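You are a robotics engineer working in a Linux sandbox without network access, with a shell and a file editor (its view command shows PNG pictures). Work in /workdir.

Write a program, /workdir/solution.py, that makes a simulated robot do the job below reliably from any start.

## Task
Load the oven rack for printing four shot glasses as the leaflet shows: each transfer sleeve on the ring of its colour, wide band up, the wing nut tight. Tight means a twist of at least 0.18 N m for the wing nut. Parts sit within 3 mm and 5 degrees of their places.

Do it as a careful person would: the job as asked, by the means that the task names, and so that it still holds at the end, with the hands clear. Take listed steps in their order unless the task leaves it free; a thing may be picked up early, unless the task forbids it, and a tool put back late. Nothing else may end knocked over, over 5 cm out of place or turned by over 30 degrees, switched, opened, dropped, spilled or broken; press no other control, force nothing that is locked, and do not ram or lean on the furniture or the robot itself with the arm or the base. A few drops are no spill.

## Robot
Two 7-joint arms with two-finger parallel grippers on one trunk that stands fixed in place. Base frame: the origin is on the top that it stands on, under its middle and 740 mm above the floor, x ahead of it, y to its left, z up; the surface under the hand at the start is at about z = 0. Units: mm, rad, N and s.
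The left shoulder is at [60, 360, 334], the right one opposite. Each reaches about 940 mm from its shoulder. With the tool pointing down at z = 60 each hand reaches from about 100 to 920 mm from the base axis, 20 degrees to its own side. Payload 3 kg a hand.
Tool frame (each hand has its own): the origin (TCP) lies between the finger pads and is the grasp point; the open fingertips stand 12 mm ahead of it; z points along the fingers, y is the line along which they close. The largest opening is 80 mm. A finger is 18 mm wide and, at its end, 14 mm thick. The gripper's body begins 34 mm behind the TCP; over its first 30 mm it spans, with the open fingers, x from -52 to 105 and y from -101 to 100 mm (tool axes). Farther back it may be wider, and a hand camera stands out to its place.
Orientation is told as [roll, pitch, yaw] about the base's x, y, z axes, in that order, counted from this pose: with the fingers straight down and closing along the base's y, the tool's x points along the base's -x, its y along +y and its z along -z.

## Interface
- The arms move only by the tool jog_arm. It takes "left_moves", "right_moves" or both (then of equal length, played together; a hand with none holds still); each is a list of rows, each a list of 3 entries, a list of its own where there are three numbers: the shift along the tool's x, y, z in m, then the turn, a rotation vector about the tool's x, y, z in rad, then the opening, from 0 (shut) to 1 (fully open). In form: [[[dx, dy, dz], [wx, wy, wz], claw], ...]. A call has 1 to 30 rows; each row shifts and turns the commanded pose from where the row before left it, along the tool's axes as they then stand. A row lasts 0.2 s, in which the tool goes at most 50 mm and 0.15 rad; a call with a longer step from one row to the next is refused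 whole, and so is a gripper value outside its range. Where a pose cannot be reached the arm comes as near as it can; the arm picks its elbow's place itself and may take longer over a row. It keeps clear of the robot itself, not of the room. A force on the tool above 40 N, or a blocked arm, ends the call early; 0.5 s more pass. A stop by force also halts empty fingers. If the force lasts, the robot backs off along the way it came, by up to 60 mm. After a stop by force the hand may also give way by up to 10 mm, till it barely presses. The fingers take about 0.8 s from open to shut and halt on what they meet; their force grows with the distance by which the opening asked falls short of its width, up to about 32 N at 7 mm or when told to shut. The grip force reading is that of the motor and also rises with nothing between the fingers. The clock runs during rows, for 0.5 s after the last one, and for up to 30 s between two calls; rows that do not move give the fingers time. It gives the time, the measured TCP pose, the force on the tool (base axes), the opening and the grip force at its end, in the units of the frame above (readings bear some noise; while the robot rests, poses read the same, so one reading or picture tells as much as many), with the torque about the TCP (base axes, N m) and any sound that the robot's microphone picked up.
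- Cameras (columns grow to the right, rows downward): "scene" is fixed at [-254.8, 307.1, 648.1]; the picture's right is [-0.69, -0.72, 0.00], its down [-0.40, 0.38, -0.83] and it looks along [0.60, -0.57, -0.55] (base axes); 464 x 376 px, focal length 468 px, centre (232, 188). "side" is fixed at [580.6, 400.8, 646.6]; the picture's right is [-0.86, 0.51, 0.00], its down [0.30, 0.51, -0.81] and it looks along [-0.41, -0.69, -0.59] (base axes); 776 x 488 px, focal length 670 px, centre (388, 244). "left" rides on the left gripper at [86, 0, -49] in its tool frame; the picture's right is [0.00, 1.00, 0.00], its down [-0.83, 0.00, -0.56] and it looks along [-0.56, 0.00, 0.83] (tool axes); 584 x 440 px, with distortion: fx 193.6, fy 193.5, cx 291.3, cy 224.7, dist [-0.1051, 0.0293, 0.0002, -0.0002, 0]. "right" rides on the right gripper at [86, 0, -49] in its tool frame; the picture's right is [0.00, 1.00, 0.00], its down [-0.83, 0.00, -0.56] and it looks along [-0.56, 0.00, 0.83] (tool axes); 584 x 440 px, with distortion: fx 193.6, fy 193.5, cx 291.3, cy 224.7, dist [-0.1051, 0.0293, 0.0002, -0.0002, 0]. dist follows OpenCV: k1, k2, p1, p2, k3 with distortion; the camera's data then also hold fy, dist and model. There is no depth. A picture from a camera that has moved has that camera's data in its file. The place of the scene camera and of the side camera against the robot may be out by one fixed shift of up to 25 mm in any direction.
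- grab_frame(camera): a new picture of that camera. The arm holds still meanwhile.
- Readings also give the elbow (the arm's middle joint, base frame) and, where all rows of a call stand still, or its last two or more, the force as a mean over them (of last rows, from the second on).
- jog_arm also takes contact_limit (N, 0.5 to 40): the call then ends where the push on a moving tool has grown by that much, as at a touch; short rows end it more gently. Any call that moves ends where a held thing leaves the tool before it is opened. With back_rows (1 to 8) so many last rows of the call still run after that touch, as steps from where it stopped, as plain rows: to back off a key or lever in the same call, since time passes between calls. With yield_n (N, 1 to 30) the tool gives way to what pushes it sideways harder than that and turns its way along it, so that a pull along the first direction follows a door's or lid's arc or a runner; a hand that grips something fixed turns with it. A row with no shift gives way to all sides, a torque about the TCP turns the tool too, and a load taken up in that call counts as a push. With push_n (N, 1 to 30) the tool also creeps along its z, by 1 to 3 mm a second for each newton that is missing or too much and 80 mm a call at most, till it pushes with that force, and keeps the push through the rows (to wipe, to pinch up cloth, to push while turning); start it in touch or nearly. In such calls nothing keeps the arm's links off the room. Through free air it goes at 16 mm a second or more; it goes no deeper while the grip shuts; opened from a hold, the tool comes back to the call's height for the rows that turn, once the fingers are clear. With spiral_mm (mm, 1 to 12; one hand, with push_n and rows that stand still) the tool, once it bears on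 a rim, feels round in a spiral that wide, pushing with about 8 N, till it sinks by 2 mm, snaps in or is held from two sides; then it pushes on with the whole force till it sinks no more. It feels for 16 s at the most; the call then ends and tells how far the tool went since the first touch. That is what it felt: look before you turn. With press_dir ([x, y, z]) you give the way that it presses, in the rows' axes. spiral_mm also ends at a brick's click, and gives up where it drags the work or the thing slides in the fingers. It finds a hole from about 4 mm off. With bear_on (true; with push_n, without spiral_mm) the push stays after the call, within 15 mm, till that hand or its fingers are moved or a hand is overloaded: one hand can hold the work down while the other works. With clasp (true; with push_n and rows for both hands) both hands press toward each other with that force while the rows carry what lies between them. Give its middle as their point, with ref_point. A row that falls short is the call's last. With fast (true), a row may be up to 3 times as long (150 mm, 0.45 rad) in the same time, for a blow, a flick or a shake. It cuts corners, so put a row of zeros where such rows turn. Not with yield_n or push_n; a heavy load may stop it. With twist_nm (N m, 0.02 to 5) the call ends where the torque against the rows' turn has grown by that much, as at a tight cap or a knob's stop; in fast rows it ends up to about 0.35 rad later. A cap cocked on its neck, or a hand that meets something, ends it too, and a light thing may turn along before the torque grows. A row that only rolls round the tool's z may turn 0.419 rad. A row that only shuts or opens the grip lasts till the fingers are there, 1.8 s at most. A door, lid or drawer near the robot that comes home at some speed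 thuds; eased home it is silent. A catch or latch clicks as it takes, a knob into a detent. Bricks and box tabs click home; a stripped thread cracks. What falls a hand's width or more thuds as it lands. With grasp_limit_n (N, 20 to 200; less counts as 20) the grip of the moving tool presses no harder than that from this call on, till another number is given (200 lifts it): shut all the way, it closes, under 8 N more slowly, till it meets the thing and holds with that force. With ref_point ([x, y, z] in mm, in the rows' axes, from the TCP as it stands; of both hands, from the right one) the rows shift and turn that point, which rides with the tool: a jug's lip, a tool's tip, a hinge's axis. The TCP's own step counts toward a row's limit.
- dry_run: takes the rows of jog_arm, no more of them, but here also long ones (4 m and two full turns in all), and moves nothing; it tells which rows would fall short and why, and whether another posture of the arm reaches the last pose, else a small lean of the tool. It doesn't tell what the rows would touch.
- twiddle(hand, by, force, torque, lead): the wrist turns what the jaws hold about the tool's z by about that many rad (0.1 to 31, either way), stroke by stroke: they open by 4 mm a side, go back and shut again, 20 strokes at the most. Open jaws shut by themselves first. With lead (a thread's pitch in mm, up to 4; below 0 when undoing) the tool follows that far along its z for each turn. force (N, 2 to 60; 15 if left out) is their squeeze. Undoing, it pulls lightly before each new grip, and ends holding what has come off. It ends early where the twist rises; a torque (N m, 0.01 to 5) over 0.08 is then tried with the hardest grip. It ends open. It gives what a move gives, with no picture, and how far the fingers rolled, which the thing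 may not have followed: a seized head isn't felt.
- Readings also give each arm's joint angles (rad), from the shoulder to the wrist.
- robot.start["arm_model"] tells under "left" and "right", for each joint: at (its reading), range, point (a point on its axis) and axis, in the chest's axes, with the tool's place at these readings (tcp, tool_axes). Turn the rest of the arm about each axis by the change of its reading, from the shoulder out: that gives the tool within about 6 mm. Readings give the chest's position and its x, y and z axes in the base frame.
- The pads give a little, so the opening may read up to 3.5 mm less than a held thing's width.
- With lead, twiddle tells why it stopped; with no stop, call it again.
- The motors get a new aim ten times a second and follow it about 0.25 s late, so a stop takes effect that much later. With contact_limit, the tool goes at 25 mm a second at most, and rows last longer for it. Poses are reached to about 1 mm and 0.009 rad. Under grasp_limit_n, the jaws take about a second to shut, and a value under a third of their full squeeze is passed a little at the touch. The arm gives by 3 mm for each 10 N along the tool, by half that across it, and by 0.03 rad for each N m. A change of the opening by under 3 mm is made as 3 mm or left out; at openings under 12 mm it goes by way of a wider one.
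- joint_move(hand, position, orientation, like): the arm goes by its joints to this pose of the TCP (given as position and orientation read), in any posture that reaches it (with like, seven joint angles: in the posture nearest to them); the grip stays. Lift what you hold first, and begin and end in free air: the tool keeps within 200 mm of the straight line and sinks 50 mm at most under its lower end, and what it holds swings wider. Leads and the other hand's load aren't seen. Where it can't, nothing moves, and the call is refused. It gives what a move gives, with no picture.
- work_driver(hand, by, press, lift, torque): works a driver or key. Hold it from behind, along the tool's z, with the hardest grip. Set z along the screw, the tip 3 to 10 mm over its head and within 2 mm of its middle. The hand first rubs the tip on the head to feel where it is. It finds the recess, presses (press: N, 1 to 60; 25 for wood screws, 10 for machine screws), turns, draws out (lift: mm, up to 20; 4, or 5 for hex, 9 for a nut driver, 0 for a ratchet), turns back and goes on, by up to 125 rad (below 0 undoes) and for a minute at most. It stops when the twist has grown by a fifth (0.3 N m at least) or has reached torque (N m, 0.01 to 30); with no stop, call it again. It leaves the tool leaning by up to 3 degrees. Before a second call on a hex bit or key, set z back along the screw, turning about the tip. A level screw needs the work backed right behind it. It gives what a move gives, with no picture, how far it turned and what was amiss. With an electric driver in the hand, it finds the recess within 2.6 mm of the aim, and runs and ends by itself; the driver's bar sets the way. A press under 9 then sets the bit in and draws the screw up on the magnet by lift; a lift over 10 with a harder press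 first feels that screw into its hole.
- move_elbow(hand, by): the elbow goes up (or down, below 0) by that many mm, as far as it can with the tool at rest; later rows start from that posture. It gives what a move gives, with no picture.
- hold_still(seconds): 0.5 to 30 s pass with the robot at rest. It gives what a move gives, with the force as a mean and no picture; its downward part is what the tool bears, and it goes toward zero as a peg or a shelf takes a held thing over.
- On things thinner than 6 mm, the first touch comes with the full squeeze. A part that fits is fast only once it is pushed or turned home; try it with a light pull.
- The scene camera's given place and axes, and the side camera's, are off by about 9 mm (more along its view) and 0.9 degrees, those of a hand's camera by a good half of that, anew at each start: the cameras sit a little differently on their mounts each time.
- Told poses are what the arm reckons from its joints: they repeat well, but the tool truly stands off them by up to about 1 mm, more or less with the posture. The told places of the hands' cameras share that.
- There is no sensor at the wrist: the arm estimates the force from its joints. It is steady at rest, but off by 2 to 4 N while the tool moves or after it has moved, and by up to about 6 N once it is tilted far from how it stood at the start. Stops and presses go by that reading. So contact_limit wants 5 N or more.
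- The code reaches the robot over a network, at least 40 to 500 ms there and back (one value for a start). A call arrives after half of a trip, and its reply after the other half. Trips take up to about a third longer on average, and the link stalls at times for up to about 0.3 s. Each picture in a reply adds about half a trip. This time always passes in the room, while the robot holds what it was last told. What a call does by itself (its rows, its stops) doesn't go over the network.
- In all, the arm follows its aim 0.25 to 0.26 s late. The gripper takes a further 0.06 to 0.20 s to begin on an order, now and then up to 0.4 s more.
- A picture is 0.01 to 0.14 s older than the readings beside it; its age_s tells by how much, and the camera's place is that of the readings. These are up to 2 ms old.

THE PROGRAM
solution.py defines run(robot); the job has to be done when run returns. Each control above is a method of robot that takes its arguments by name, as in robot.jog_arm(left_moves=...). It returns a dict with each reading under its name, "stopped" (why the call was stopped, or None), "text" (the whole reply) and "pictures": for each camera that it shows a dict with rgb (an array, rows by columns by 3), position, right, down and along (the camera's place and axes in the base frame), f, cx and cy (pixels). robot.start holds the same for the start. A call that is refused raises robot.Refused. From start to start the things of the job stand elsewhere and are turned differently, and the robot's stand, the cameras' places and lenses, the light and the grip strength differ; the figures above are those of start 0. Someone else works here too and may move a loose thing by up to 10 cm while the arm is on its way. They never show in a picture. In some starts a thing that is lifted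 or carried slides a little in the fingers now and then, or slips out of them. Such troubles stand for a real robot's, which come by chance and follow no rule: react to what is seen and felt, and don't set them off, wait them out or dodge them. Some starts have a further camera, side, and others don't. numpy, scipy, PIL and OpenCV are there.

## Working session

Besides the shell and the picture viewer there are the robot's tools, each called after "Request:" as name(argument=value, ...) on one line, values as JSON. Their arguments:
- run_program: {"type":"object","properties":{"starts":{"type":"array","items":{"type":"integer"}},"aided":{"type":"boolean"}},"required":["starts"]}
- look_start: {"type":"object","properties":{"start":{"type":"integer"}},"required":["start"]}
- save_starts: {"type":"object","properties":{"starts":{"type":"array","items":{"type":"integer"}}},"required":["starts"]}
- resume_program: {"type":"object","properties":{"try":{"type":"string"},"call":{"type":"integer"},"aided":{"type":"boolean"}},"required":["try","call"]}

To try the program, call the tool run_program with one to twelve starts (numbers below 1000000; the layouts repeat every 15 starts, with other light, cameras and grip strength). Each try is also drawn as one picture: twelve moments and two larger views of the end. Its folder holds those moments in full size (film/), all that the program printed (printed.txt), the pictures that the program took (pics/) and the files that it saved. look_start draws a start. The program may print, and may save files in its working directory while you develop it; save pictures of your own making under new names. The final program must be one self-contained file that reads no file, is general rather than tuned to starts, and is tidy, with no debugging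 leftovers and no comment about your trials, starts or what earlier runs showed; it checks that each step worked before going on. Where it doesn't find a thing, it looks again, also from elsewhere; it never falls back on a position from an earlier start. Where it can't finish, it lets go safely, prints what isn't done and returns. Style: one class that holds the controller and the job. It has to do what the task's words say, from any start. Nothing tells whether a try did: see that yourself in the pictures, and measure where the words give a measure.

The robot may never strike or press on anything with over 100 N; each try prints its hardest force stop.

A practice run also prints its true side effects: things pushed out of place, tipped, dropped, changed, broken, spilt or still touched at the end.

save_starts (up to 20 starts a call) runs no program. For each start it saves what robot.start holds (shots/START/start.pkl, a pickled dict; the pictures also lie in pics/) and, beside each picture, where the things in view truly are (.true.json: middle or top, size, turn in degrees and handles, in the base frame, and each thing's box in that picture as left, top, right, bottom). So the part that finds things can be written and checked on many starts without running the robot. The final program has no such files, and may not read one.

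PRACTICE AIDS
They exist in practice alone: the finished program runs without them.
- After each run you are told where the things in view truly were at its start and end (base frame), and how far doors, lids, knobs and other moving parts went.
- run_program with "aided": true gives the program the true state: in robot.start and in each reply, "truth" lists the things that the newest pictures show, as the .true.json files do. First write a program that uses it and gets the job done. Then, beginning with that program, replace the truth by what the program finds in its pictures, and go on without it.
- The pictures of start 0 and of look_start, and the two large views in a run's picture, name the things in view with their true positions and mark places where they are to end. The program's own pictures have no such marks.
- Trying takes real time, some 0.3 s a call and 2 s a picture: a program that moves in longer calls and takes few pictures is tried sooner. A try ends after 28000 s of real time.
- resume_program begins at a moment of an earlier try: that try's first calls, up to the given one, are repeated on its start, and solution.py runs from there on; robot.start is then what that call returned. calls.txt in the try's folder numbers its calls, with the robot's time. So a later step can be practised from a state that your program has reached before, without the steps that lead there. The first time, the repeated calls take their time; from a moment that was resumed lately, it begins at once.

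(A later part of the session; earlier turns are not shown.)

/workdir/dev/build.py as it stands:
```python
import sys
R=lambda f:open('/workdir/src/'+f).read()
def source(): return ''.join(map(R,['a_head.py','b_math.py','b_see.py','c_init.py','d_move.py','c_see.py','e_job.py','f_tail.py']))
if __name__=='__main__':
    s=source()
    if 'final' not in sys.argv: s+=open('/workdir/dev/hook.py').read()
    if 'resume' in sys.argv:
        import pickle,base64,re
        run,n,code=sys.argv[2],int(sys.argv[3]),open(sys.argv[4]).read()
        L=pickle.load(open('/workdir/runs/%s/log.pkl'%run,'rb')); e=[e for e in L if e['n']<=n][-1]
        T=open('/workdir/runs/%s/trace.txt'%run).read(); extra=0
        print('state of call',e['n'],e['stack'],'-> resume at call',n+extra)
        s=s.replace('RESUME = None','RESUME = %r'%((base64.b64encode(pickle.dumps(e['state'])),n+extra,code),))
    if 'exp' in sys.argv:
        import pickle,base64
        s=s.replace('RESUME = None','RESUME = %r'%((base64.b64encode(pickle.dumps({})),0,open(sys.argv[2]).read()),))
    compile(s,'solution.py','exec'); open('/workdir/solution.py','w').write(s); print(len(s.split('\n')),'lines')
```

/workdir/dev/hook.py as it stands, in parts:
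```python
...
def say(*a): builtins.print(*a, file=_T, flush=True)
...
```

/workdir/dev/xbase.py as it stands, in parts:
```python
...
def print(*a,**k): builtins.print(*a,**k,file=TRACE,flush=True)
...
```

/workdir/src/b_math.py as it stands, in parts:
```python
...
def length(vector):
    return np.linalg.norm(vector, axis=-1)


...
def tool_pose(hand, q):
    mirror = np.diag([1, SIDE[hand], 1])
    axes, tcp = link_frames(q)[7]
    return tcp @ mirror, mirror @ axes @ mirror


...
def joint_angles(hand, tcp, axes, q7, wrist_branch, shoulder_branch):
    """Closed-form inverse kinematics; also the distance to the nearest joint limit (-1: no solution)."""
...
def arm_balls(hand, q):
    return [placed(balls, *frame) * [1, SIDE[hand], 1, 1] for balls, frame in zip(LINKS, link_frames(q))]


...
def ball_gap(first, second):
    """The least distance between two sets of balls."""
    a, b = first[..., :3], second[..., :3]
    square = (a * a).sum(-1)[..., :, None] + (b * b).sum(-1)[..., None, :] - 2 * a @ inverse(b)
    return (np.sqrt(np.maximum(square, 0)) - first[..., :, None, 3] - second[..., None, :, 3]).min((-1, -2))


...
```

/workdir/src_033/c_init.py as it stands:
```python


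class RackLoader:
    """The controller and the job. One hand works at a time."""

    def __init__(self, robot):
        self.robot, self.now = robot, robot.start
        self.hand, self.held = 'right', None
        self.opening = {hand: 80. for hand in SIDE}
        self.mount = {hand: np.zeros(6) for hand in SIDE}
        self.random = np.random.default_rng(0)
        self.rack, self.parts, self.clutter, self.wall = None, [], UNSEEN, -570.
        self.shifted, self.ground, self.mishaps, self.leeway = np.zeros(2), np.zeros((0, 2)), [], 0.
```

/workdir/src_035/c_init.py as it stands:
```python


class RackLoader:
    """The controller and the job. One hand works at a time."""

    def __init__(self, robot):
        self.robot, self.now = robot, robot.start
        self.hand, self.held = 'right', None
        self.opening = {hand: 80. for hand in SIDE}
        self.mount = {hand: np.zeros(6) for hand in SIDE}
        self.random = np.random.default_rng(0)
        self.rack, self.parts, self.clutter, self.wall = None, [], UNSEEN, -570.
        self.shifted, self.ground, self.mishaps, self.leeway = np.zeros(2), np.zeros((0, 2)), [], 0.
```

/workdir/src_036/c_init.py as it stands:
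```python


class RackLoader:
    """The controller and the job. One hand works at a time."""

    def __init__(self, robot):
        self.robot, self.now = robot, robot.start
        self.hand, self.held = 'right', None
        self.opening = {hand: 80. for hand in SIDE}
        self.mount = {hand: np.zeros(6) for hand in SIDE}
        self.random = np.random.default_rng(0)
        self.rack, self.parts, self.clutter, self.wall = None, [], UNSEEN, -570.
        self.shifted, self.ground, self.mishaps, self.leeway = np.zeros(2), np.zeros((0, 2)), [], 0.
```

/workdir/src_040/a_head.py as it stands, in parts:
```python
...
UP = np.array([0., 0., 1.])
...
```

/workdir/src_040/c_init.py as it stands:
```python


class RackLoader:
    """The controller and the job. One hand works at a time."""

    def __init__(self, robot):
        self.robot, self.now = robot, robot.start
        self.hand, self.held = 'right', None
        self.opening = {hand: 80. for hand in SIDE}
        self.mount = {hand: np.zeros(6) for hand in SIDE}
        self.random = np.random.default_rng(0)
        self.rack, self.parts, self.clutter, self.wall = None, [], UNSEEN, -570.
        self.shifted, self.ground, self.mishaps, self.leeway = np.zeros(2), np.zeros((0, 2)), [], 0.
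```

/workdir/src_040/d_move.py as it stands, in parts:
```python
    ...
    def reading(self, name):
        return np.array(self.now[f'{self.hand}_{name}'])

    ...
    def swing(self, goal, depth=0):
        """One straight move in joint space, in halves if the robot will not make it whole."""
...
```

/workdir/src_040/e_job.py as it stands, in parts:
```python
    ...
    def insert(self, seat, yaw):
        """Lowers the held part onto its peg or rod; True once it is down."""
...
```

```bash
cd /workdir; cat > tmp/t63.py <<'E'
import glob,re,pickle,sys
import numpy as np
np.set_printoptions(precision=1,suppress=True,linewidth=200)
R=[]
for d in sorted(glob.glob('/workdir/runs/03[1-9]_*')+glob.glob('/workdir/runs/04[0-9]_*')):
    try: T=open(d+'/trace.txt').read()
    except: continue
    times={int(m[0]):float(m[1]) for m in re.findall(r'^(\d+) (\S+) s',open(d+'/calls.txt').read(),re.M)}
    rows={}
    for m in re.finditer(r'#(\d+) joint (\w) t\d+ (\[.*?\]) (\[.*?\]) F.* q (\[.*?\])(.*)',T): rows[int(m[1])]=(m[2],np.array(eval(m[3])),np.array(eval(m[5])),'STOP' in m[6])
    for n,r in rows.items():
        if n-1 in rows and rows[n-1][0]==r[0] and n in times and not r[3]:
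            R.append((d[14:],n,times[n]-times[n-1],rows[n-1][2],r[2],rows[n-1][1],r[1]))
pickle.dump(R,open('/workdir/tmp/swings.pkl','wb'))
dt=np.array([r[2] for r in R]); dq=np.array([r[4]-r[3] for r in R]); big=abs(dq).max(1); dist=np.array([np.linalg.norm(r[6]-r[5]) for r in R])
print(len(R))
for lo in np.arange(0,4,.3):
    m=(big>=lo)&(big<lo+.3)
    if m.any(): print('%.1f'%lo,m.sum(),np.percentile(dt[m],[0,10,50,90,97,100]))
A=np.c_[np.ones(len(R)),big]; w=np.linalg.lstsq(A,dt,rcond=None)[0]; res=dt-A@w; print(w*10)
for i in np.argsort(-res)[:25]: print(R[i][0],R[i][1],'dt %.1f res %.1f'%(dt[i],res[i]),R[i][3],dq[i],R[i][5],R[i][6])
E
python tmp/t63.py; sed -n 179,185p runs/042_start131/calls.txt
```

```text
1974
0.0 50 [1.  1.1 1.3 1.8 2.1 2.4]
0.3 986 [1.1 1.4 1.6 2.  2.3 6.6]
0.6 512 [1.4 1.7 2.  2.4 2.7 3.5]
0.9 243 [1.9 2.1 2.4 2.9 3.1 3.6]
1.2 106 [2.3 2.5 2.8 3.2 3.6 3.8]
1.5 38 [2.7 2.8 3.1 3.6 3.7 3.9]
1.8 28 [3.2 3.3 3.6 3.8 4.4 4.5]
2.1 4 [3.8 3.8 4.2 4.8 5.  5. ]
2.4 5 [4.2 4.2 4.4 4.9 5.  5. ]
2.7 2 [4.4 4.5 4.8 5.  5.1 5.1]
[10.4 14. ]
034_start67 377 dt 6.6 res 4.9 [ 1.7  0.2 -1.7  2.3  0.7  1.5 -0.3] [ 0.5  0.2  0.4  0.1 -0.2 -0.2  0.3] [ 452.3 -218.   260. ] [280.2 -51.  169.2]
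032_start41 34 dt 3.5 res 1.3 [-1.1 -0.5  1.2  2.8  2.3  0.1  1.6] [ 0.2 -0.1  0.2  0.  -0.8  0.1 -0.5] [ 419.9 -474.5  218.7] [ 464.2 -260.6  193.5]
040_start116 184 dt 2.7 res 1.2 [-1.5 -0.4  1.6  2.6  2.1 -0.3  1.5] [ 0.  -0.1 -0.2  0.  -0.3  0.2 -0.3] [ 432.3 -498.   231.3] [ 515.4 -517.3  283.4]
036_start8 208 dt 2.7 res 1.2 [-1.5  0.2  1.6  2.2 -0.4  1.1 -0.5] [-0.1 -0.3  0.   0.1  0.2  0.2  0. ] [ 544.6 -373.1  257.3] [ 460.  -405.7  221.6]
042_start126 364 dt 3.2 res 1.2 [-0.8 -0.5  1.3  2.1  1.2  0.9 -0.4] [-0.7 -0.2  0.   0.6 -0.5  0.5  0. ] [523.   46.2 441.3] [ 317.1 -414.8  168.5]
032_start47 436 dt 3.2 res 1.2 [-0.6  0.1  1.1  2.4  0.9  1.2 -0.2] [-0.1 -0.7  0.2  0.3 -0.5  0.  -0.5] [376.4 -30.5 239.5] [ 302.3 -239.2  168.3]
034_start67 445 dt 3.6 res 1.2 [-1.   0.4  1.9  2.5  2.2  0.2 -0.3] [ 0.2 -0.4 -0.3  0.  -1.   0.5 -0.1] [388.4  17.  250.8] [330.2  67.8 220.4]
033_start50 152 dt 3.0 res 1.1 [ 1.2 -0.3 -1.6  2.6 -1.9 -0.4  1.2] [-0.6 -0.1  0.5  0.   0.5  0.5 -0.2] [ 484.7 -343.1  247.9] [ 533.6 -468.6  307.7]
033_start48 620 dt 3.4 res 1.1 [ 0.9 -0.5 -1.2  2.5  2.6  0.1  0.6] [ 0.2  0.8 -0.2  0.1 -0.8  0.9 -0.5] [ 519.3 -463.4  250.5] [ 520.3 -428.9  157.6]
033_start51 352 dt 3.8 res 1.1 [-1.3  0.1  1.7  2.3  1.2  1.1 -0.2] [-0.4 -1.2 -0.3  0.4 -0.3  0.6 -0.4] [495.  -36.6 336.7] [ 314.5 -418.3  168.3]
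035_start78 361 dt 2.5 res 1.0 [-1.6  0.1  1.7  2.4  0.1  1.8 -0.3] [-0.1 -0.3 -0.1  0.   0.2  0.  -0.1] [ 333.  -297.3  258.2] [ 328.8 -321.7  232.8]
031_start12 610 dt 5.0 res 1.0 [-0.8 -0.6  0.4  2.   0.6  1.8 -0.7] [ 2.1  1.5 -1.7 -0.2  0.   0.4  0. ] [ 454.5 -334.7  590.4] [ 466.6 -215.4  262.3]
040_start115 183 dt 3.0 res 1.0 [ 1.4  0.1 -2.   2.6 -1.9 -0.1  0.1] [-0.7 -0.2  0.7  0.   0.5  0.4  0.1] [ 465.5 -566.5  197.7] [ 476.3 -590.6  185.3]
034_start67 446 dt 2.7 res 1.0 [-0.8 -0.   1.6  2.5  1.2  0.7 -0.4] [ 0.2 -0.2 -0.1 -0.1 -0.5  0.3 -0.1] [330.2  67.8 220.4] [295.3  15.9 194.8]
032_start41 43 dt 2.4 res 0.9 [-1.2  0.2  1.9  2.3  0.6  0.8  0.8] [ 0.  -0.1 -0.3 -0.1  0.1  0.2  0.1] [414.3  58.3 330.7] [484.1 -33.6 307. ]
032_start43 386 dt 3.1 res 0.9 [-0.9 -0.1  1.6  2.5  1.6  0.4 -0.6] [-0.3 -0.6 -0.6  0.1 -0.8  0.3  0. ] [467.8 -18.9 230.2] [ 515.9 -441.   312.6]
035_start78 167 dt 3.1 res 0.9 [-1.  -0.7  1.4  2.6  0.3  1.2 -1.2] [-0.8 -0.8  0.2  0.2  0.7  0.1 -0.7] [ 363.4 -330.9  193.7] [ 246.3 -579.7  175.2]
033_start50 149 dt 2.8 res 0.9 [ 1.5  1.1 -2.2  2.7 -1.9 -0.4  1.2] [-0.1 -0.6  0.3  0.   0.1  0.  -0.1] [ 421.4 -551.1  331.1] [ 439.  -472.1  188.9]
042_start133 205 dt 4.9 res 0.9 [-1.8 -0.7  1.6  2.5  2.   0.3  1.4] [ 0.   0.1 -0.2 -0.1 -1.7  0.5 -2.1] [ 534.3 -551.7  244.5] [ 512.6 -557.5  264.7]
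036_start8 321 dt 2.5 res 0.9 [ 0.2 -0.3  0.5  1.8  0.2  1.6  0.4] [-0.2  0.4 -0.2  0.4 -0.1 -0.2 -0.2] [382.4 -23.3 522.1] [ 446.9 -208.   210.2]
035_start79 69 dt 2.2 res 0.9 [-1.7  0.1  1.6  2.4 -0.2  1.3 -0.1] [ 0.  -0.2 -0.2  0.1  0.1  0.1  0. ] [ 433.  -429.1  211.6] [ 368.9 -464.1  197.6]
031_start14 413 dt 2.9 res 0.9 [-1.4 -0.5  1.4  1.9  0.6  1.3 -0.9] [-0.2 -0.7  0.   0.6  0.4  0.6  0.4] [ 615.8 -202.9  419.2] [ 355.6 -343.5  187.9]
032_start47 410 dt 2.9 res 0.9 [-0.8  0.7  1.7  2.5  2.1 -0.1 -0.7] [ 0.  -0.4 -0.1 -0.1 -0.7  0.7  0. ] [345.5  -9.1 201. ] [368.7  78.2 258.3]
042_start128 357 dt 2.6 res 0.9 [-0.8 -0.5  1.2  2.6  0.9  1.1 -0.4] [ 0.5 -0.2  0.1  0.2 -0.1  0.4  0.2] [ 411.9 -184.   214.7] [ 188.4 -146.2  169.5]
040_start119 48 dt 2.6 res 0.9 [-1.6  0.5  1.7  2.3 -0.5  1.4 -0.1] [-0.1  0.1  0.3  0.5 -0.2  0.1  0.3] [ 484.  -360.3  254.8] [ 267.8 -318.4  178.8]
179 245.8 s jog_arm
180 246.0 s grab_frame
181 247.6 s joint_move
182 249.9 s joint_move
183 251.8 s joint_move
184 253.2 s joint_move
185 253.3 s grab_frame
```

```bash
cd /workdir; cat > tmp/exp_via.py <<'E'
a=x.reading('joint angles'); c=np.array([-1.38,-0.84,0.69,2.92,0.03,1.22,-0.46])
def go(q):
    t=x.now['t']; q0=x.reading('joint angles'); ok=x.swing(q)
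    say('GO ok',ok,'dt %.1f'%(x.now['t']-t),'expected %.1f'%(1.04+1.4*abs(q-q0).max()),'off',x.reading('joint angles')-q,'q',x.reading('joint angles')); say(x.now['text'][-300:].replace('\n',' | ')) if not ok else 0
    return ok
for f in (.3,.5,.7,.85,1):
    say('F',f); ok=go(a+(c-a)*f)
    if ok:
        for g in np.arange(f-.2,0,-.2): x.swing(a+(c-a)*g)
    x.swing(a)
E
python dev/build.py resume 042_start131 181 tmp/exp_via.py
```

```text
state of call 180 ['load_all', 'load_next', 'transfer', 'fetch'] -> resume at call 181
1679 lines
```

Request:
resume_program(try="042_start131", call=181)

```text
start 131: the program ran to its end; ended at 274 s after 16 calls; force stops 0; side effects: oven sleeve2 is still touched; picture: runs/043_start131/film.png
truly, at the start (base frame, mm): oven rack middle [293.0, -384.0, 59.0], turned -89.0 degrees; white shot glass middle [130.0, -490.0, 40.0], turned -101.0 degrees; sunrise transfer sleeve middle [366.0, -599.0, 37.0], turned -89.0 degrees; silicone wrap middle [150.0, -267.0, 32.0], turned -106.0 degrees; white shot glass middle [248.0, -513.0, 40.0], turned -80.0 degrees; flower transfer sleeve middle [100.0, -583.0, 37.0], turned -84.0 degrees; silicone wrap middle [234.0, -191.0, 32.0], turned -78.0 degrees; white shot glass middle [341.0, -525.0, 40.0], turned -89.0 degrees; mountain transfer sleeve middle [443.0, -622.0, 37.0], turned -67.0 degrees; silicone wrap middle [305.0, -248.0, 32.0], turned -90.0 degrees; white shot glass middle [430.0, -510.0, 40.0], turned -112.0 degrees; wave transfer sleeve middle [291.0, -603.0, 37.0], turned -37.0 degrees; silicone wrap middle [322.0, -174.0, 32.0], turned -85.0 degrees; hold-down cross middle [424.0, -225.0, 8.0], turned -87.0 degrees; wing nut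 middle [443.0, -449.0, 11.0], turned -36.0 degrees; leaflet middle [585.0, -441.0, 139.0], turned -90.0 degrees
truly, at the end (base frame, mm): oven rack middle [293.0, -384.0, 59.0], turned -89.0 degrees; white shot glass middle [337.0, -426.0, 48.0], turned -115.0 degrees; sunrise transfer sleeve middle [249.0, -341.0, 45.0], turned -125.0 degrees; silicone wrap middle [150.0, -267.0, 32.0], turned -106.0 degrees; white shot glass middle [335.0, -340.0, 48.0], turned -79.0 degrees; flower transfer sleeve middle [100.0, -583.0, 37.0], turned -84.0 degrees; silicone wrap middle [234.0, -191.0, 32.0], turned -78.0 degrees; white shot glass middle [251.0, -428.0, 48.0], turned -163.0 degrees; mountain transfer sleeve middle [522.0, -571.0, 201.0], turned -17.0 degrees; silicone wrap middle [305.0, -248.0, 32.0], turned -90.0 degrees; white shot glass middle [249.0, -341.0, 48.0], turned -171.0 degrees; wave transfer sleeve middle [336.0, -340.0, 45.0], turned -28.0 degrees; silicone wrap middle [322.0, -174.0, 32.0], turned -85.0 degrees; hold-down cross middle [424.0, -225.0, 8.0], turned -87.0 degrees; wing nut middle [443.0, -449.0, 11.0], turned -36.0 degrees; leaflet middle [585.0, -441.0, 139.0], turned -90.0 degrees
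```

```bash
cd /workdir; grep -v "^      #" $(ls -d runs/043*)/trace.txt | cut -c1-400
```

```text
F 0.3
GO ok True dt 2.0 expected 1.8 off [ 0.03  0.05 -0.03  0.   -0.03 -0.05  0.01] q [-1.62 -0.49  1.26  2.64  1.29  0.45  0.74]
F 0.5
GO ok True dt 2.8 expected 2.3 off [ 0.04  0.04 -0.03  0.01 -0.04 -0.03  0.03] q [-1.54 -0.59  1.09  2.73  0.91  0.67  0.41]
F 0.7
GO ok True dt 3.3 expected 2.8 off [-0.04 -0.03  0.04 -0.01  0.05  0.02 -0.04] q [-1.54 -0.74  0.98  2.79  0.63  0.93  0.01]
F 0.85
GO ok False dt 2.3 expected 3.2 off [-0.35  0.48  0.36 -0.36  0.67 -0.14  1.1 ] q [-1.79 -0.3   1.18  2.5   0.98  0.93  0.89]
ht_elbow: [148.3, -316.1, 644.9] | the right wrist leant on something, up to 38 N | chest position: [0.1, 0.0, 333.9] | chest axes: [[1.0, -0.0001, 0.0002], [0.0001, 1.0, -0.0004], [-0.0002, 0.0004, 1.0]] | stops so far: 1 | stopped (right hand): the arm was blocked; the commanded pose is now the measured one
F 1
GO ok False dt 3.1 expected 3.6 off [-0.3   0.54  0.4  -0.36  1.16 -0.33  1.31] q [-1.68 -0.3   1.09  2.56  1.19  0.89  0.85]
19, 0.89, 0.855] | right_elbow: [138.9, -310.0, 647.1] | the right wrist leant on something, up to 91 N | chest position: [0.2, -0.1, 333.9] | chest axes: [[1.0, 0.0, 0.0], [0.0, 1.0, 0.0], [0.0, 0.0, 1.0]] | stops so far: 2 | stopped (right hand): the arm was blocked; the commanded pose is now the measured one
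END real 17 s, robot 274 s, 197 calls, 0 pics
```

```bash
cd /workdir; grep "STOP" runs/043_start131/trace.txt | cut -c1-120; cat > tmp/t64.py <<'E'
import sys,glob; sys.path.insert(0,'/workdir/dev')
from st import *
from scipy.spatial.transform import Slerp
a=np.array([-1.77,-0.42,1.56,2.51,1.90,0.18,1.22]); c=np.array([-1.38,-0.84,0.69,2.92,0.03,1.22,-0.46])
G=[g.ravel() for g in np.meshgrid(np.arange(-3.6,2.1,.03),[1,-1],[1,-1])]
for F,b in ((.85,[-1.79,-0.3,1.18,2.5,0.98,0.93,0.89]),(1,[-1.68,-0.3,1.09,2.56,1.19,0.89,0.85])):
    b=np.array(b); e=a+(c-a)*F; (p0,r0),(p1,r1),(pb,rb)=[tool_pose('right',q) for q in (a,e,b)]
    R=Rotation.from_matrix
    print('rot total %.0f, at stop from start %.0f to end %.0f'%tuple(np.degrees([(R(r0).inv()*R(r1)).magnitude(),(R(r0).inv()*R(rb)).magnitude(),(R(rb).inv()*R(r1)).magnitude()])),p0,pb,p1)
    S=Slerp([0,1],R([r0,r1])); out=[]
    for phi in np.arange(.2,1.01,.05):
        for lift in (0,50,100,150,200):
            q,s=joint_angles('right',p0+(p1-p0)*phi+lift*UP,S(phi).as_matrix(),*G); q=q[s>0]
            if len(q):
                cos=((q-a)/length(q-a)[:,None])@((b-a)/length(b-a)); out.append((cos.max(),phi,lift,q[cos.argmax()]))
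    for o in sorted(out,key=lambda o:-o[0])[:4]: print('  %.3f %.2f %d'%o[:3],o[3])
    q=np.linspace(a,e,30); p,r=tool_pose('right',q); u=(p1-p0)/length(p1-p0)
    print('  planned bulge',length(np.cross(p-p0,u)).max(),'sink',min(p0[2],p1[2])-p[:,2].min(),'tilt',np.degrees(np.arccos(-r[:,2,2])).round()[::4])
    links=arm_balls('right',q)
    print('  self',ball_gap(np.concatenate(links[:3], -2), np.concatenate(links[5:], -2))[::4], ball_gap(links[5][:,:2],links[7])[::4],ball_gap(links[5],links[7])[::4])
E
python tmp/t64.py
```

```text
      #194 joint r t267 [469.7, -574.3, 229.2] [6, 26, -124] F [-0.1, -2.0, 1.1] Tz 0.15 w 40.8 5.1 q [-1.8, -0.3, 1.2, 
      #196 joint r t272 [476.5, -561.6, 229.6] [9, 33, -130] F [-0.9, -1.5, -1.1] Tz 0.11 w 40.8 5.6 q [-1.7, -0.3, 1.1,
rot total 143, at stop from start 58 to end 87 [ 522.12 -556.7   234.98] [ 470.01 -572.84  228.64] [ 259.17 -572.99  235.34]
  0.945 0.70 200 [-1.47 -0.77  0.56  2.36  0.44  1.59  0.39]
  0.945 0.75 200 [-1.44 -0.76  0.54  2.36  0.37  1.6   0.3 ]
  0.944 0.65 200 [-1.51 -0.78  0.59  2.36  0.52  1.58  0.48]
  0.943 0.80 200 [-1.4  -0.76  0.51  2.37  0.29  1.6   0.21]
  planned bulge 14.149118903462686 sink 7.387445035644674 tilt [41. 37. 31. 24. 16.  8.  6. 15.]
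  self [129.3  124.32 119.2  113.95 108.57 103.06  97.43  91.68] [200.29 205.62 209.92 213.16 215.34 216.43 216.44 215.37] [33.22 33.22 33.22 33.22 33.22 33.22 33.22 33.22]
rot total 161, at stop from start 50 to end 112 [ 522.12 -556.7   234.98] [ 474.9  -560.81  227.8 ] [ 182.84 -569.46  250.  ]
  0.974 0.55 50 [-1.46 -0.63  0.65  2.63  0.6   1.31  0.48]
  0.974 0.60 100 [-1.42 -0.66  0.55  2.53  0.46  1.48  0.42]
  0.974 0.60 50 [-1.44 -0.62  0.62  2.62  0.51  1.35  0.39]
  0.974 0.50 0 [-1.54 -0.58  0.8   2.7   0.78  1.14  0.51]
  planned bulge 19.181611793400364 sink 7.3909836937399405 tilt [41. 36. 29. 20. 10.  6. 16. 28.]
  self [129.3  123.43 117.36 111.12 104.69  98.1   91.34  84.42] [200.29 206.45 211.18 214.45 216.22 216.5  215.27 212.56] [33.22 33.22 33.22 33.22 33.22 33.22 33.22 33.22]
```

```bash
cd /workdir && wc -l src/* && cat dev/build.py && cat dev/sub.py && cat dev/stat.sh && ls
```

```text
  110 src/a_head.py
  190 src/b_math.py
  270 src/b_see.py
   13 src/c_init.py
  265 src/c_see.py
  246 src/d_move.py
  512 src/e_job.py
    4 src/f_tail.py
 1610 total
import sys
R=lambda f:open('/workdir/src/'+f).read()
def source(): return ''.join(map(R,['a_head.py','b_math.py','b_see.py','c_init.py','d_move.py','c_see.py','e_job.py','f_tail.py']))
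if __name__=='__main__':
    s=source()
    if 'final' not in sys.argv: s+=open('/workdir/dev/hook.py').read()
    if 'resume' in sys.argv:
        import pickle,base64,re
        run,n,code=sys.argv[2],int(sys.argv[3]),open(sys.argv[4]).read()
        L=pickle.load(open('/workdir/runs/%s/log.pkl'%run,'rb')); e=[e for e in L if e['n']<=n][-1]
        T=open('/workdir/runs/%s/trace.txt'%run).read(); extra=0
        print('state of call',e['n'],e['stack'],'-> resume at call',n+extra)
        s=s.replace('RESUME = None','RESUME = %r'%((base64.b64encode(pickle.dumps(e['state'])),n+extra,code),))
    if 'exp' in sys.argv:
        import pickle,base64
        s=s.replace('RESUME = None','RESUME = %r'%((base64.b64encode(pickle.dumps({})),0,open(sys.argv[2]).read()),))
    compile(s,'solution.py','exec'); open('/workdir/solution.py','w').write(s); print(len(s.split('\n')),'lines')
def sub(p,*pairs):
    p='/workdir/src/'+p; s=open(p).read()
    for a,b in zip(pairs[::2],pairs[1::2]):
        assert s.count(a)==1,(p,a,s.count(a)); s=s.replace(a,b)
    open(p,'w').write(s)
for r in /workdir/runs/$1*; do t=$r/trace.txt; echo $(basename $r) surveys $(grep -c "> survey" $t) insertfail $(grep -c "< insert  = False" $t) spirals $(grep -c "spiral_mm" $t) relays $(grep -c "> relay" $t) fetchfail $(grep -c "< fetch  = False" $t) delivfail $(grep -c "< deliver  = False" $t) stands $(grep -c "< stand" $t) left $(grep -c "held thing left" $t) leant $(grep -c "leant on" $t) blocked $(grep -c "was blocked" $t) fallen $(grep -c "< spot_fallen" $t) tracebacks $(grep -c Traceback $t); done
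dev
pics
runs
shots
solution.py
src
src_020
src_025
src_027
src_029
src_031
src_033
src_035
src_036
src_040
start0
tmp
```

```bash
cd /workdir && cat src/d_move.py
```

```text
    # ---- readings and plain moves ----

    def reading(self, name):
        return np.array(self.now[f'{self.hand}_{name}'])

    def pose(self):
        return self.reading('position'), Rotation.from_euler('xyz', self.reading('orientation')).as_matrix() @ DOWN

    def other_arm(self):
        """The resting arm and the camera mast as balls."""
        hand = OTHER[self.hand]
        return np.vstack(arm_balls(hand, np.array(self.now[hand + '_joint angles'])) + [MAST])

    def load(self):
        """The held part as balls in the tool's frame."""
        return balls_of(self.held) if self.held else NO_BALLS

    def jog(self, rows, **options):
        """Plays rows of (shift in mm, turn); False if the call was stopped."""
        claw = min(self.opening[self.hand] / 80, 1.)
        rows = [[(np.asarray(shift) / 1000).tolist(), np.asarray(spin, float).tolist(), claw] for shift, spin in rows]
        self.now = self.robot.jog_arm(**{self.hand + '_moves': rows}, **options)
        return not self.now['stopped']

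    def line(self, tcp, axes=None, step=20., **options):
        """Moves the TCP straight to a pose; False if the move was stopped."""
        start, start_axes = self.pose()
        spin = np.zeros(3) if axes is None else Rotation.from_matrix(start_axes.T @ axes).as_rotvec()
        count = int(np.clip(np.ceil(max(length(tcp - start) / step, length(spin) / .12)), 1, 30))
        steps = [start_axes @ Rotation.from_rotvec(spin * row / count).as_matrix() for row in range(count)]
        return self.jog([((tcp - start) @ at / count, spin / count) for at in steps], **options)

    def roll(self, angle, speed=.39, **options):
        """Rolls the tool about its own axis; gives the angle that it made."""
        before, count = self.reading('joint angles')[6], int(abs(angle) / speed) + 1
        self.jog([(np.zeros(3), UP * angle / count)] * count, **options)
        return SIDE[self.hand] * (self.reading('joint angles')[6] - before)

    def grip(self, opening, **options):
        """Drives the fingers to an opening and returns the width that they reach."""
        self.opening[self.hand] = opening
        self.jog([(np.zeros(3), np.zeros(3))], **options)
        return self.reading('width')

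    # ---- planning ----

    def on_rack(self, x, y, z):
        return self.rack.foot + turn(2, self.rack.yaw) @ (x, y, z)

    def posts(self, *left_out):
        """All that stands on the table, as upright posts."""
        if self.rack is None:
            return self.clutter
        posts = [(*self.on_rack(0, 0, 0)[:2], 6, ROD_TOP)]
        posts += [(*self.on_rack(*peg, 0)[:2], 15.5, PEG_TOP) for peg in PEGS.values()]
        posts += [(*self.on_rack(x, y, 0)[:2], 20, PLATE) for x in np.linspace(-68, 68, 7) for y in (-68, 68)]
        posts += [(*self.on_rack(x, y, 0)[:2], 20, PLATE) for y in np.linspace(-45, 45, 5) for x in (-68, 68)]
        for part in self.parts:
            if not any(part is other for other in left_out):
                balls = balls_of(part)
                posts += [(x, y, radius, z + (radius if z > 2 else 4)) for x, y, z, radius in balls]
        return np.vstack([posts, self.clutter, BEYOND])

    def room_gap(self, balls, posts):
        near = posts[posts[:, 3] > (balls[..., 2] - balls[..., 3]).min() - 40]
        bounds = np.minimum.reduce([AREA[1] + 25 - balls[..., 0], balls[..., 1] - self.wall, balls[..., 2] + 8])
        return np.minimum((bounds - balls[..., 3]).min(-1), post_gap(balls, near)) + self.leeway

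    def arm_ease(self, q, posts):
        """How well the links keep off the robot and the room: 1 is ample, 0 touches."""
        links = arm_balls(self.hand, q)
        robot = np.minimum(ball_gap(np.concatenate(links[:3], -2), np.concatenate(links[5:], -2)),
                           ball_gap(np.concatenate(links[3:], -2), self.other_arm()))
        elbow = self.room_gap(np.concatenate(links[2:5], -2), posts)
        forearm = self.room_gap(links[5], posts)
        wrist = np.minimum(self.room_gap(links[6], posts), links[6][..., 0].min(-1) - BEHIND)
        return np.minimum.reduce([(robot - 12) / 20, (elbow - 25) / 35, (forearm - 14) / 25, (wrist - 6) / 25])

    def postures(self, points, axes, opening, posts, sweep=0.):
        """For each tool attitude, the ease of a stroke through its points, and the posture at the first.

        sweep: a roll about the tool's z that has to be possible at the last point.
        """
        points = points.transpose(1, 0, 2)
        reach = length(posts[:, :2] - points[0, :, :2].mean(0)) - posts[:, 2]
        fine = np.concatenate([points[:1]] + [np.linspace(a, b, 4)[1:] for a, b in zip(points, points[1:])])
        hand_ease = self.room_gap(placed(hand_balls(self.hand, opening), axes, fine), posts[reach < 260]).min(0) / 8
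        hand_ease = np.minimum(hand_ease, ball_gap(placed(HAND_ZONE, axes, fine), STAND_ZONE).min(0) / 12 - .2)
        rolls = np.arange(JOINT_LOW[6] + .05, JOINT_HIGH[6], .12)
        branches = [grid.ravel() for grid in np.meshgrid(rolls, [1, -1], [1, -1])]
        q, slack = joint_angles(self.hand, points[0, :, None], axes[:, None], *branches)
        valid = (slack > .02) & (abs(q[..., 0]) < 2.2) & (hand_ease > 0)[:, None]
        which, q, slack = np.nonzero(valid)[0], [q[valid]], slack[valid]
        for shift in np.diff(points, axis=0):
            after, left = glide(self.hand, q[-1], shift[which])
            q, slack = q + [after], np.where(abs(after - q[-1]).max(-1) < .9, np.minimum(slack, left), -1)
        if sweep:
            q += [q[-1] + SIDE[self.hand] * roll * np.eye(7)[6] for roll in np.linspace(0, sweep, 9)[1:]]
        q, slack = np.array(q), np.minimum(slack, slack_of(q[-1]))
        ease, best = np.full(len(axes), -1.), np.zeros((len(axes), 7))
        for index in np.unique(which[slack > .02]):
            rows = (which == index) & (slack > .02)
            starts, each = q[0, rows], np.minimum(slack[rows] / .15, self.arm_ease(q[:, rows], posts[reach < 400]).min(0))
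            each = np.minimum(each, min(hand_ease[index], 1.4)) - .04 * length(starts - self.reading('joint angles'))
            each = np.minimum(each, each * .4 ** sum(length(starts - mishap) < .4 for mishap in self.mishaps))
            ease[index], best[index] = each.max(), starts[each.argmax()]
        return ease, best

    def strokes(self, part, hold, posts):
        """The best way in to a part's place for each tool yaw: its ease, and the posture and the part's foot at the hover."""
        sort, yaws, pitch = hold.sort, part.yaw + YAWS, hold.pitch
        if part.lean:
            yaws, pitch = np.array([part.yaw + np.pi * (pitch > 0)]), pitch - np.sign(pitch) * part.lean
        top = sort.entry + 30 if part.seat else 165 - sort.hold * np.cos(part.lean)
        heights = (max(105, top), clear_height(part), sort.release if part.seat else part.foot[2])
        axes = attitude(yaws, pitch)
        to_tcp = sort.hold * part.axes[:, 2] + hold.side * sort.aside * axes[..., 1] - apply(axes, PADS)
        around = posts[length(posts[:, :2] - part.foot[:2]) > 8]
        load = placed(part_balls(part.name), part.axes, np.zeros(3))
        ways = [SimpleNamespace(yaw=yaw, pitch=pitch, ease=-9.) for yaw in yaws]
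        for out in (40, 0, 80):
            feet = np.tile([[*part.foot[:2], z] for z in heights], (len(yaws), 1, 1))
            feet[:, 0] += out * heading(yaws)
            eases, postures = self.postures(feet + to_tcp[:, None], axes, sort.opening, around)
            gaps = post_gap(placed(load, np.eye(3), np.linspace(feet[:, 1], feet[:, 0], 6)), around)
            eases[gaps.min(0) < np.minimum(gaps[0] - 1, 8)] = -1
            for way, ease, q, hover in zip(ways, eases, postures, feet[:, 0]):
                if ease > way.ease + .1:
                    way.ease, way.q, way.hover = ease, q, hover
            if sum(way.ease > .8 for way in ways) > len(ways) / 7:
                break
        return ways

    def plan_transfer(self, part, goal, *left_out):
        """One hold that suits both the part's place and the goal, with the ways in to both; or None."""
        posts, best, fits = self.posts(part, *left_out), None, True
        if part.name not in ROUND:
            fits = abs(fold(YAWS[:, None] - YAWS, 2 * np.pi / SORTS[part.name].fold)) < .01
        if part.name == 'nut':
            fits = (abs(fold(YAWS[:, None], np.pi)) < .53) & (fits | bool(goal.seat))
        for hold in holds(part):
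            if best and best.worth > .58 - .03 * hold.rank and hold.rank > best.rank:
                break
            picks = self.strokes(part, hold, posts)
            if max(way.ease for way in picks) <= 0:
                continue
            places = self.strokes(goal, hold, posts)
            pick, place = np.meshgrid(*([way.ease for way in ways] for ways in (picks, places)), indexing='ij')
            both = np.where(fits, np.minimum(pick, place) + .05 * (pick + place), -9)
            i, j = np.unravel_index(both.argmax(), both.shape)
            hold.pick, hold.place, hold.ease = picks[i], places[j], min(pick[i, j], place[i, j])
            hold.worth = hold.ease - .03 * hold.rank
            if hold.ease > 0 and (best is None or hold.worth > best.worth):
                best = hold
        return best

    def plan_rack_shift(self):
        """A nearby free place for the rack at which the arms reach all of it well."""
        loose = [balls_of(part) for part in self.parts if not part.seat]
        discs = np.vstack([balls[:, [0, 1, 3]] for balls in loose] + [self.clutter[:, :3]])
        pegs = np.array([self.on_rack(*peg, 0)[:2] for peg in PEGS.values()]) - self.rack.foot[:2]

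        def gaps(xy):
            beyond = abs((discs[:, :2] - xy) @ turn(2, self.rack.yaw)[:2, :2]) - PLATE_HALF
            return length(np.maximum(beyond, 0)) - discs[:, 2]

        def worth(xy):
            left_arm = np.linspace(SHOULDER[:2] * (1, -1), xy, 80)
            return (min(length(xy + pegs - SHOULDER[:2]).min(), 175) + min(length(left_arm - SHOULDER[:2]).min(), 205)
                    - 2 * max(length(xy - left_arm[0]) - 790, 0) - .2 * length(xy - self.rack.foot[:2]))

        here, least = self.rack.foot[:2], np.minimum(gaps(self.rack.foot[:2]) - .5, 6)
        grid = np.mgrid[-RACK_PLAY:RACK_PLAY + 1:4, -RACK_PLAY:RACK_PLAY + 1:4].reshape(2, -1).T
        places = [xy for xy in here - self.shifted + grid[length(grid) <= RACK_PLAY]
                  if all((gaps(at) > least).all() for at in np.linspace(here, xy, 4))]
        best = max(places + [here], key=worth)
        return best if worth(best) > worth(here) + 6 else None

    def travel_ease(self, q, posts):
        """The ease of the arm, of the hand with its load, of their height and place, and of the hand's tilt."""
        balls = np.vstack([hand_balls(self.hand, self.opening[self.hand]), self.load()])
        tcp, axes = tool_pose(self.hand, q)
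        balls = placed(balls, axes, tcp)
        height = (balls[..., 2] - balls[..., 3]).min(-1)
        return np.stack([self.arm_ease(q, posts), self.room_gap(balls, posts) / 25,
                         (height - 70) / 50, (tcp[..., 0] - AREA[0]) / 50, (-axes[..., 2, 2] - .2) * 4], -1)

    def route(self, goal, posts, detour):
        """A few joint-space corners that lead to the goal posture, or None. detour: not the straight way."""
        start = self.reading('joint angles')
        floors = self.travel_ease(np.array([start, goal]), posts) - .15

        def free(a, b):
            q = np.linspace(a, b, int(length(b - a) / .04) + 2)
            least = np.minimum(*(np.minimum(floor + length(q - end)[:, None], .8) for floor, end in zip(floors, (start, goal))))
            return all((self.travel_ease(q[::step], posts) >= least[::step]).all() for step in (-5, 1))

        if not detour and free(start, goal):
            return [goal]
        trees = [[[start]], [[goal]]]
        for attempt in range(1500):
            grown, met = trees[attempt % 2], trees[1 - attempt % 2]
            aim = start + (goal - start) * self.random.random() + self.random.normal(0, .3 + attempt / 600, 7)
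            aim = np.clip(aim, JOINT_LOW + .1, JOINT_HIGH - .1)
            branch = min(grown, key=lambda way: length(way[-1] - aim))
            aim = branch[-1] + (aim - branch[-1]) * min(1, .7 / length(aim - branch[-1]))
            if not free(branch[-1], aim):
                continue
            grown.append(branch + [aim])
            facing = min(met, key=lambda way: length(way[-1] - aim))
            if free(aim, facing[-1]):
                way = (grown[-1] + facing[::-1])[::1 - 2 * (attempt % 2)]
                corners, at = [], 0
                while at < len(way) - 1:
                    last = len(way) - 1 - (at == 0)
                    at = next(to for to in range(last, at, -1) if to == at + 1 or free(way[at], way[to]))
                    corners.append(way[at])
                return corners
        return None

    def swing(self, goal, depth=0):
        """One straight move in joint space, in halves if the robot will not make it whole."""
        tcp, axes = tool_pose(self.hand, goal)
        try:
            self.now = self.robot.joint_move(hand=self.hand, position=tcp.tolist(), like=goal.tolist(),
                                             orientation=Rotation.from_matrix(axes @ DOWN).as_euler('xyz').tolist())
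        except self.robot.Refused:
            middle = (self.reading('joint angles') + goal) / 2
            return depth < 2 and self.swing(middle, depth + 1) and self.swing(goal, depth + 1)
        return not self.now['stopped']

    def travel(self, goal):
        """Takes the arm, with what it holds, to a posture around all that is known; backs off where it is stopped."""
        for attempt in range(4):
            for corner in self.route(goal, self.posts(), detour=attempt > 0) or ():
                before, last_corner = self.now, self.reading('joint angles')
                if self.swing(corner):
                    if (corner == goal).all():
                        return True
                elif self.now is before or not self.now['stopped']:
                    break
                else:
                    self.swing(last_corner)
                    return False
        return False
```

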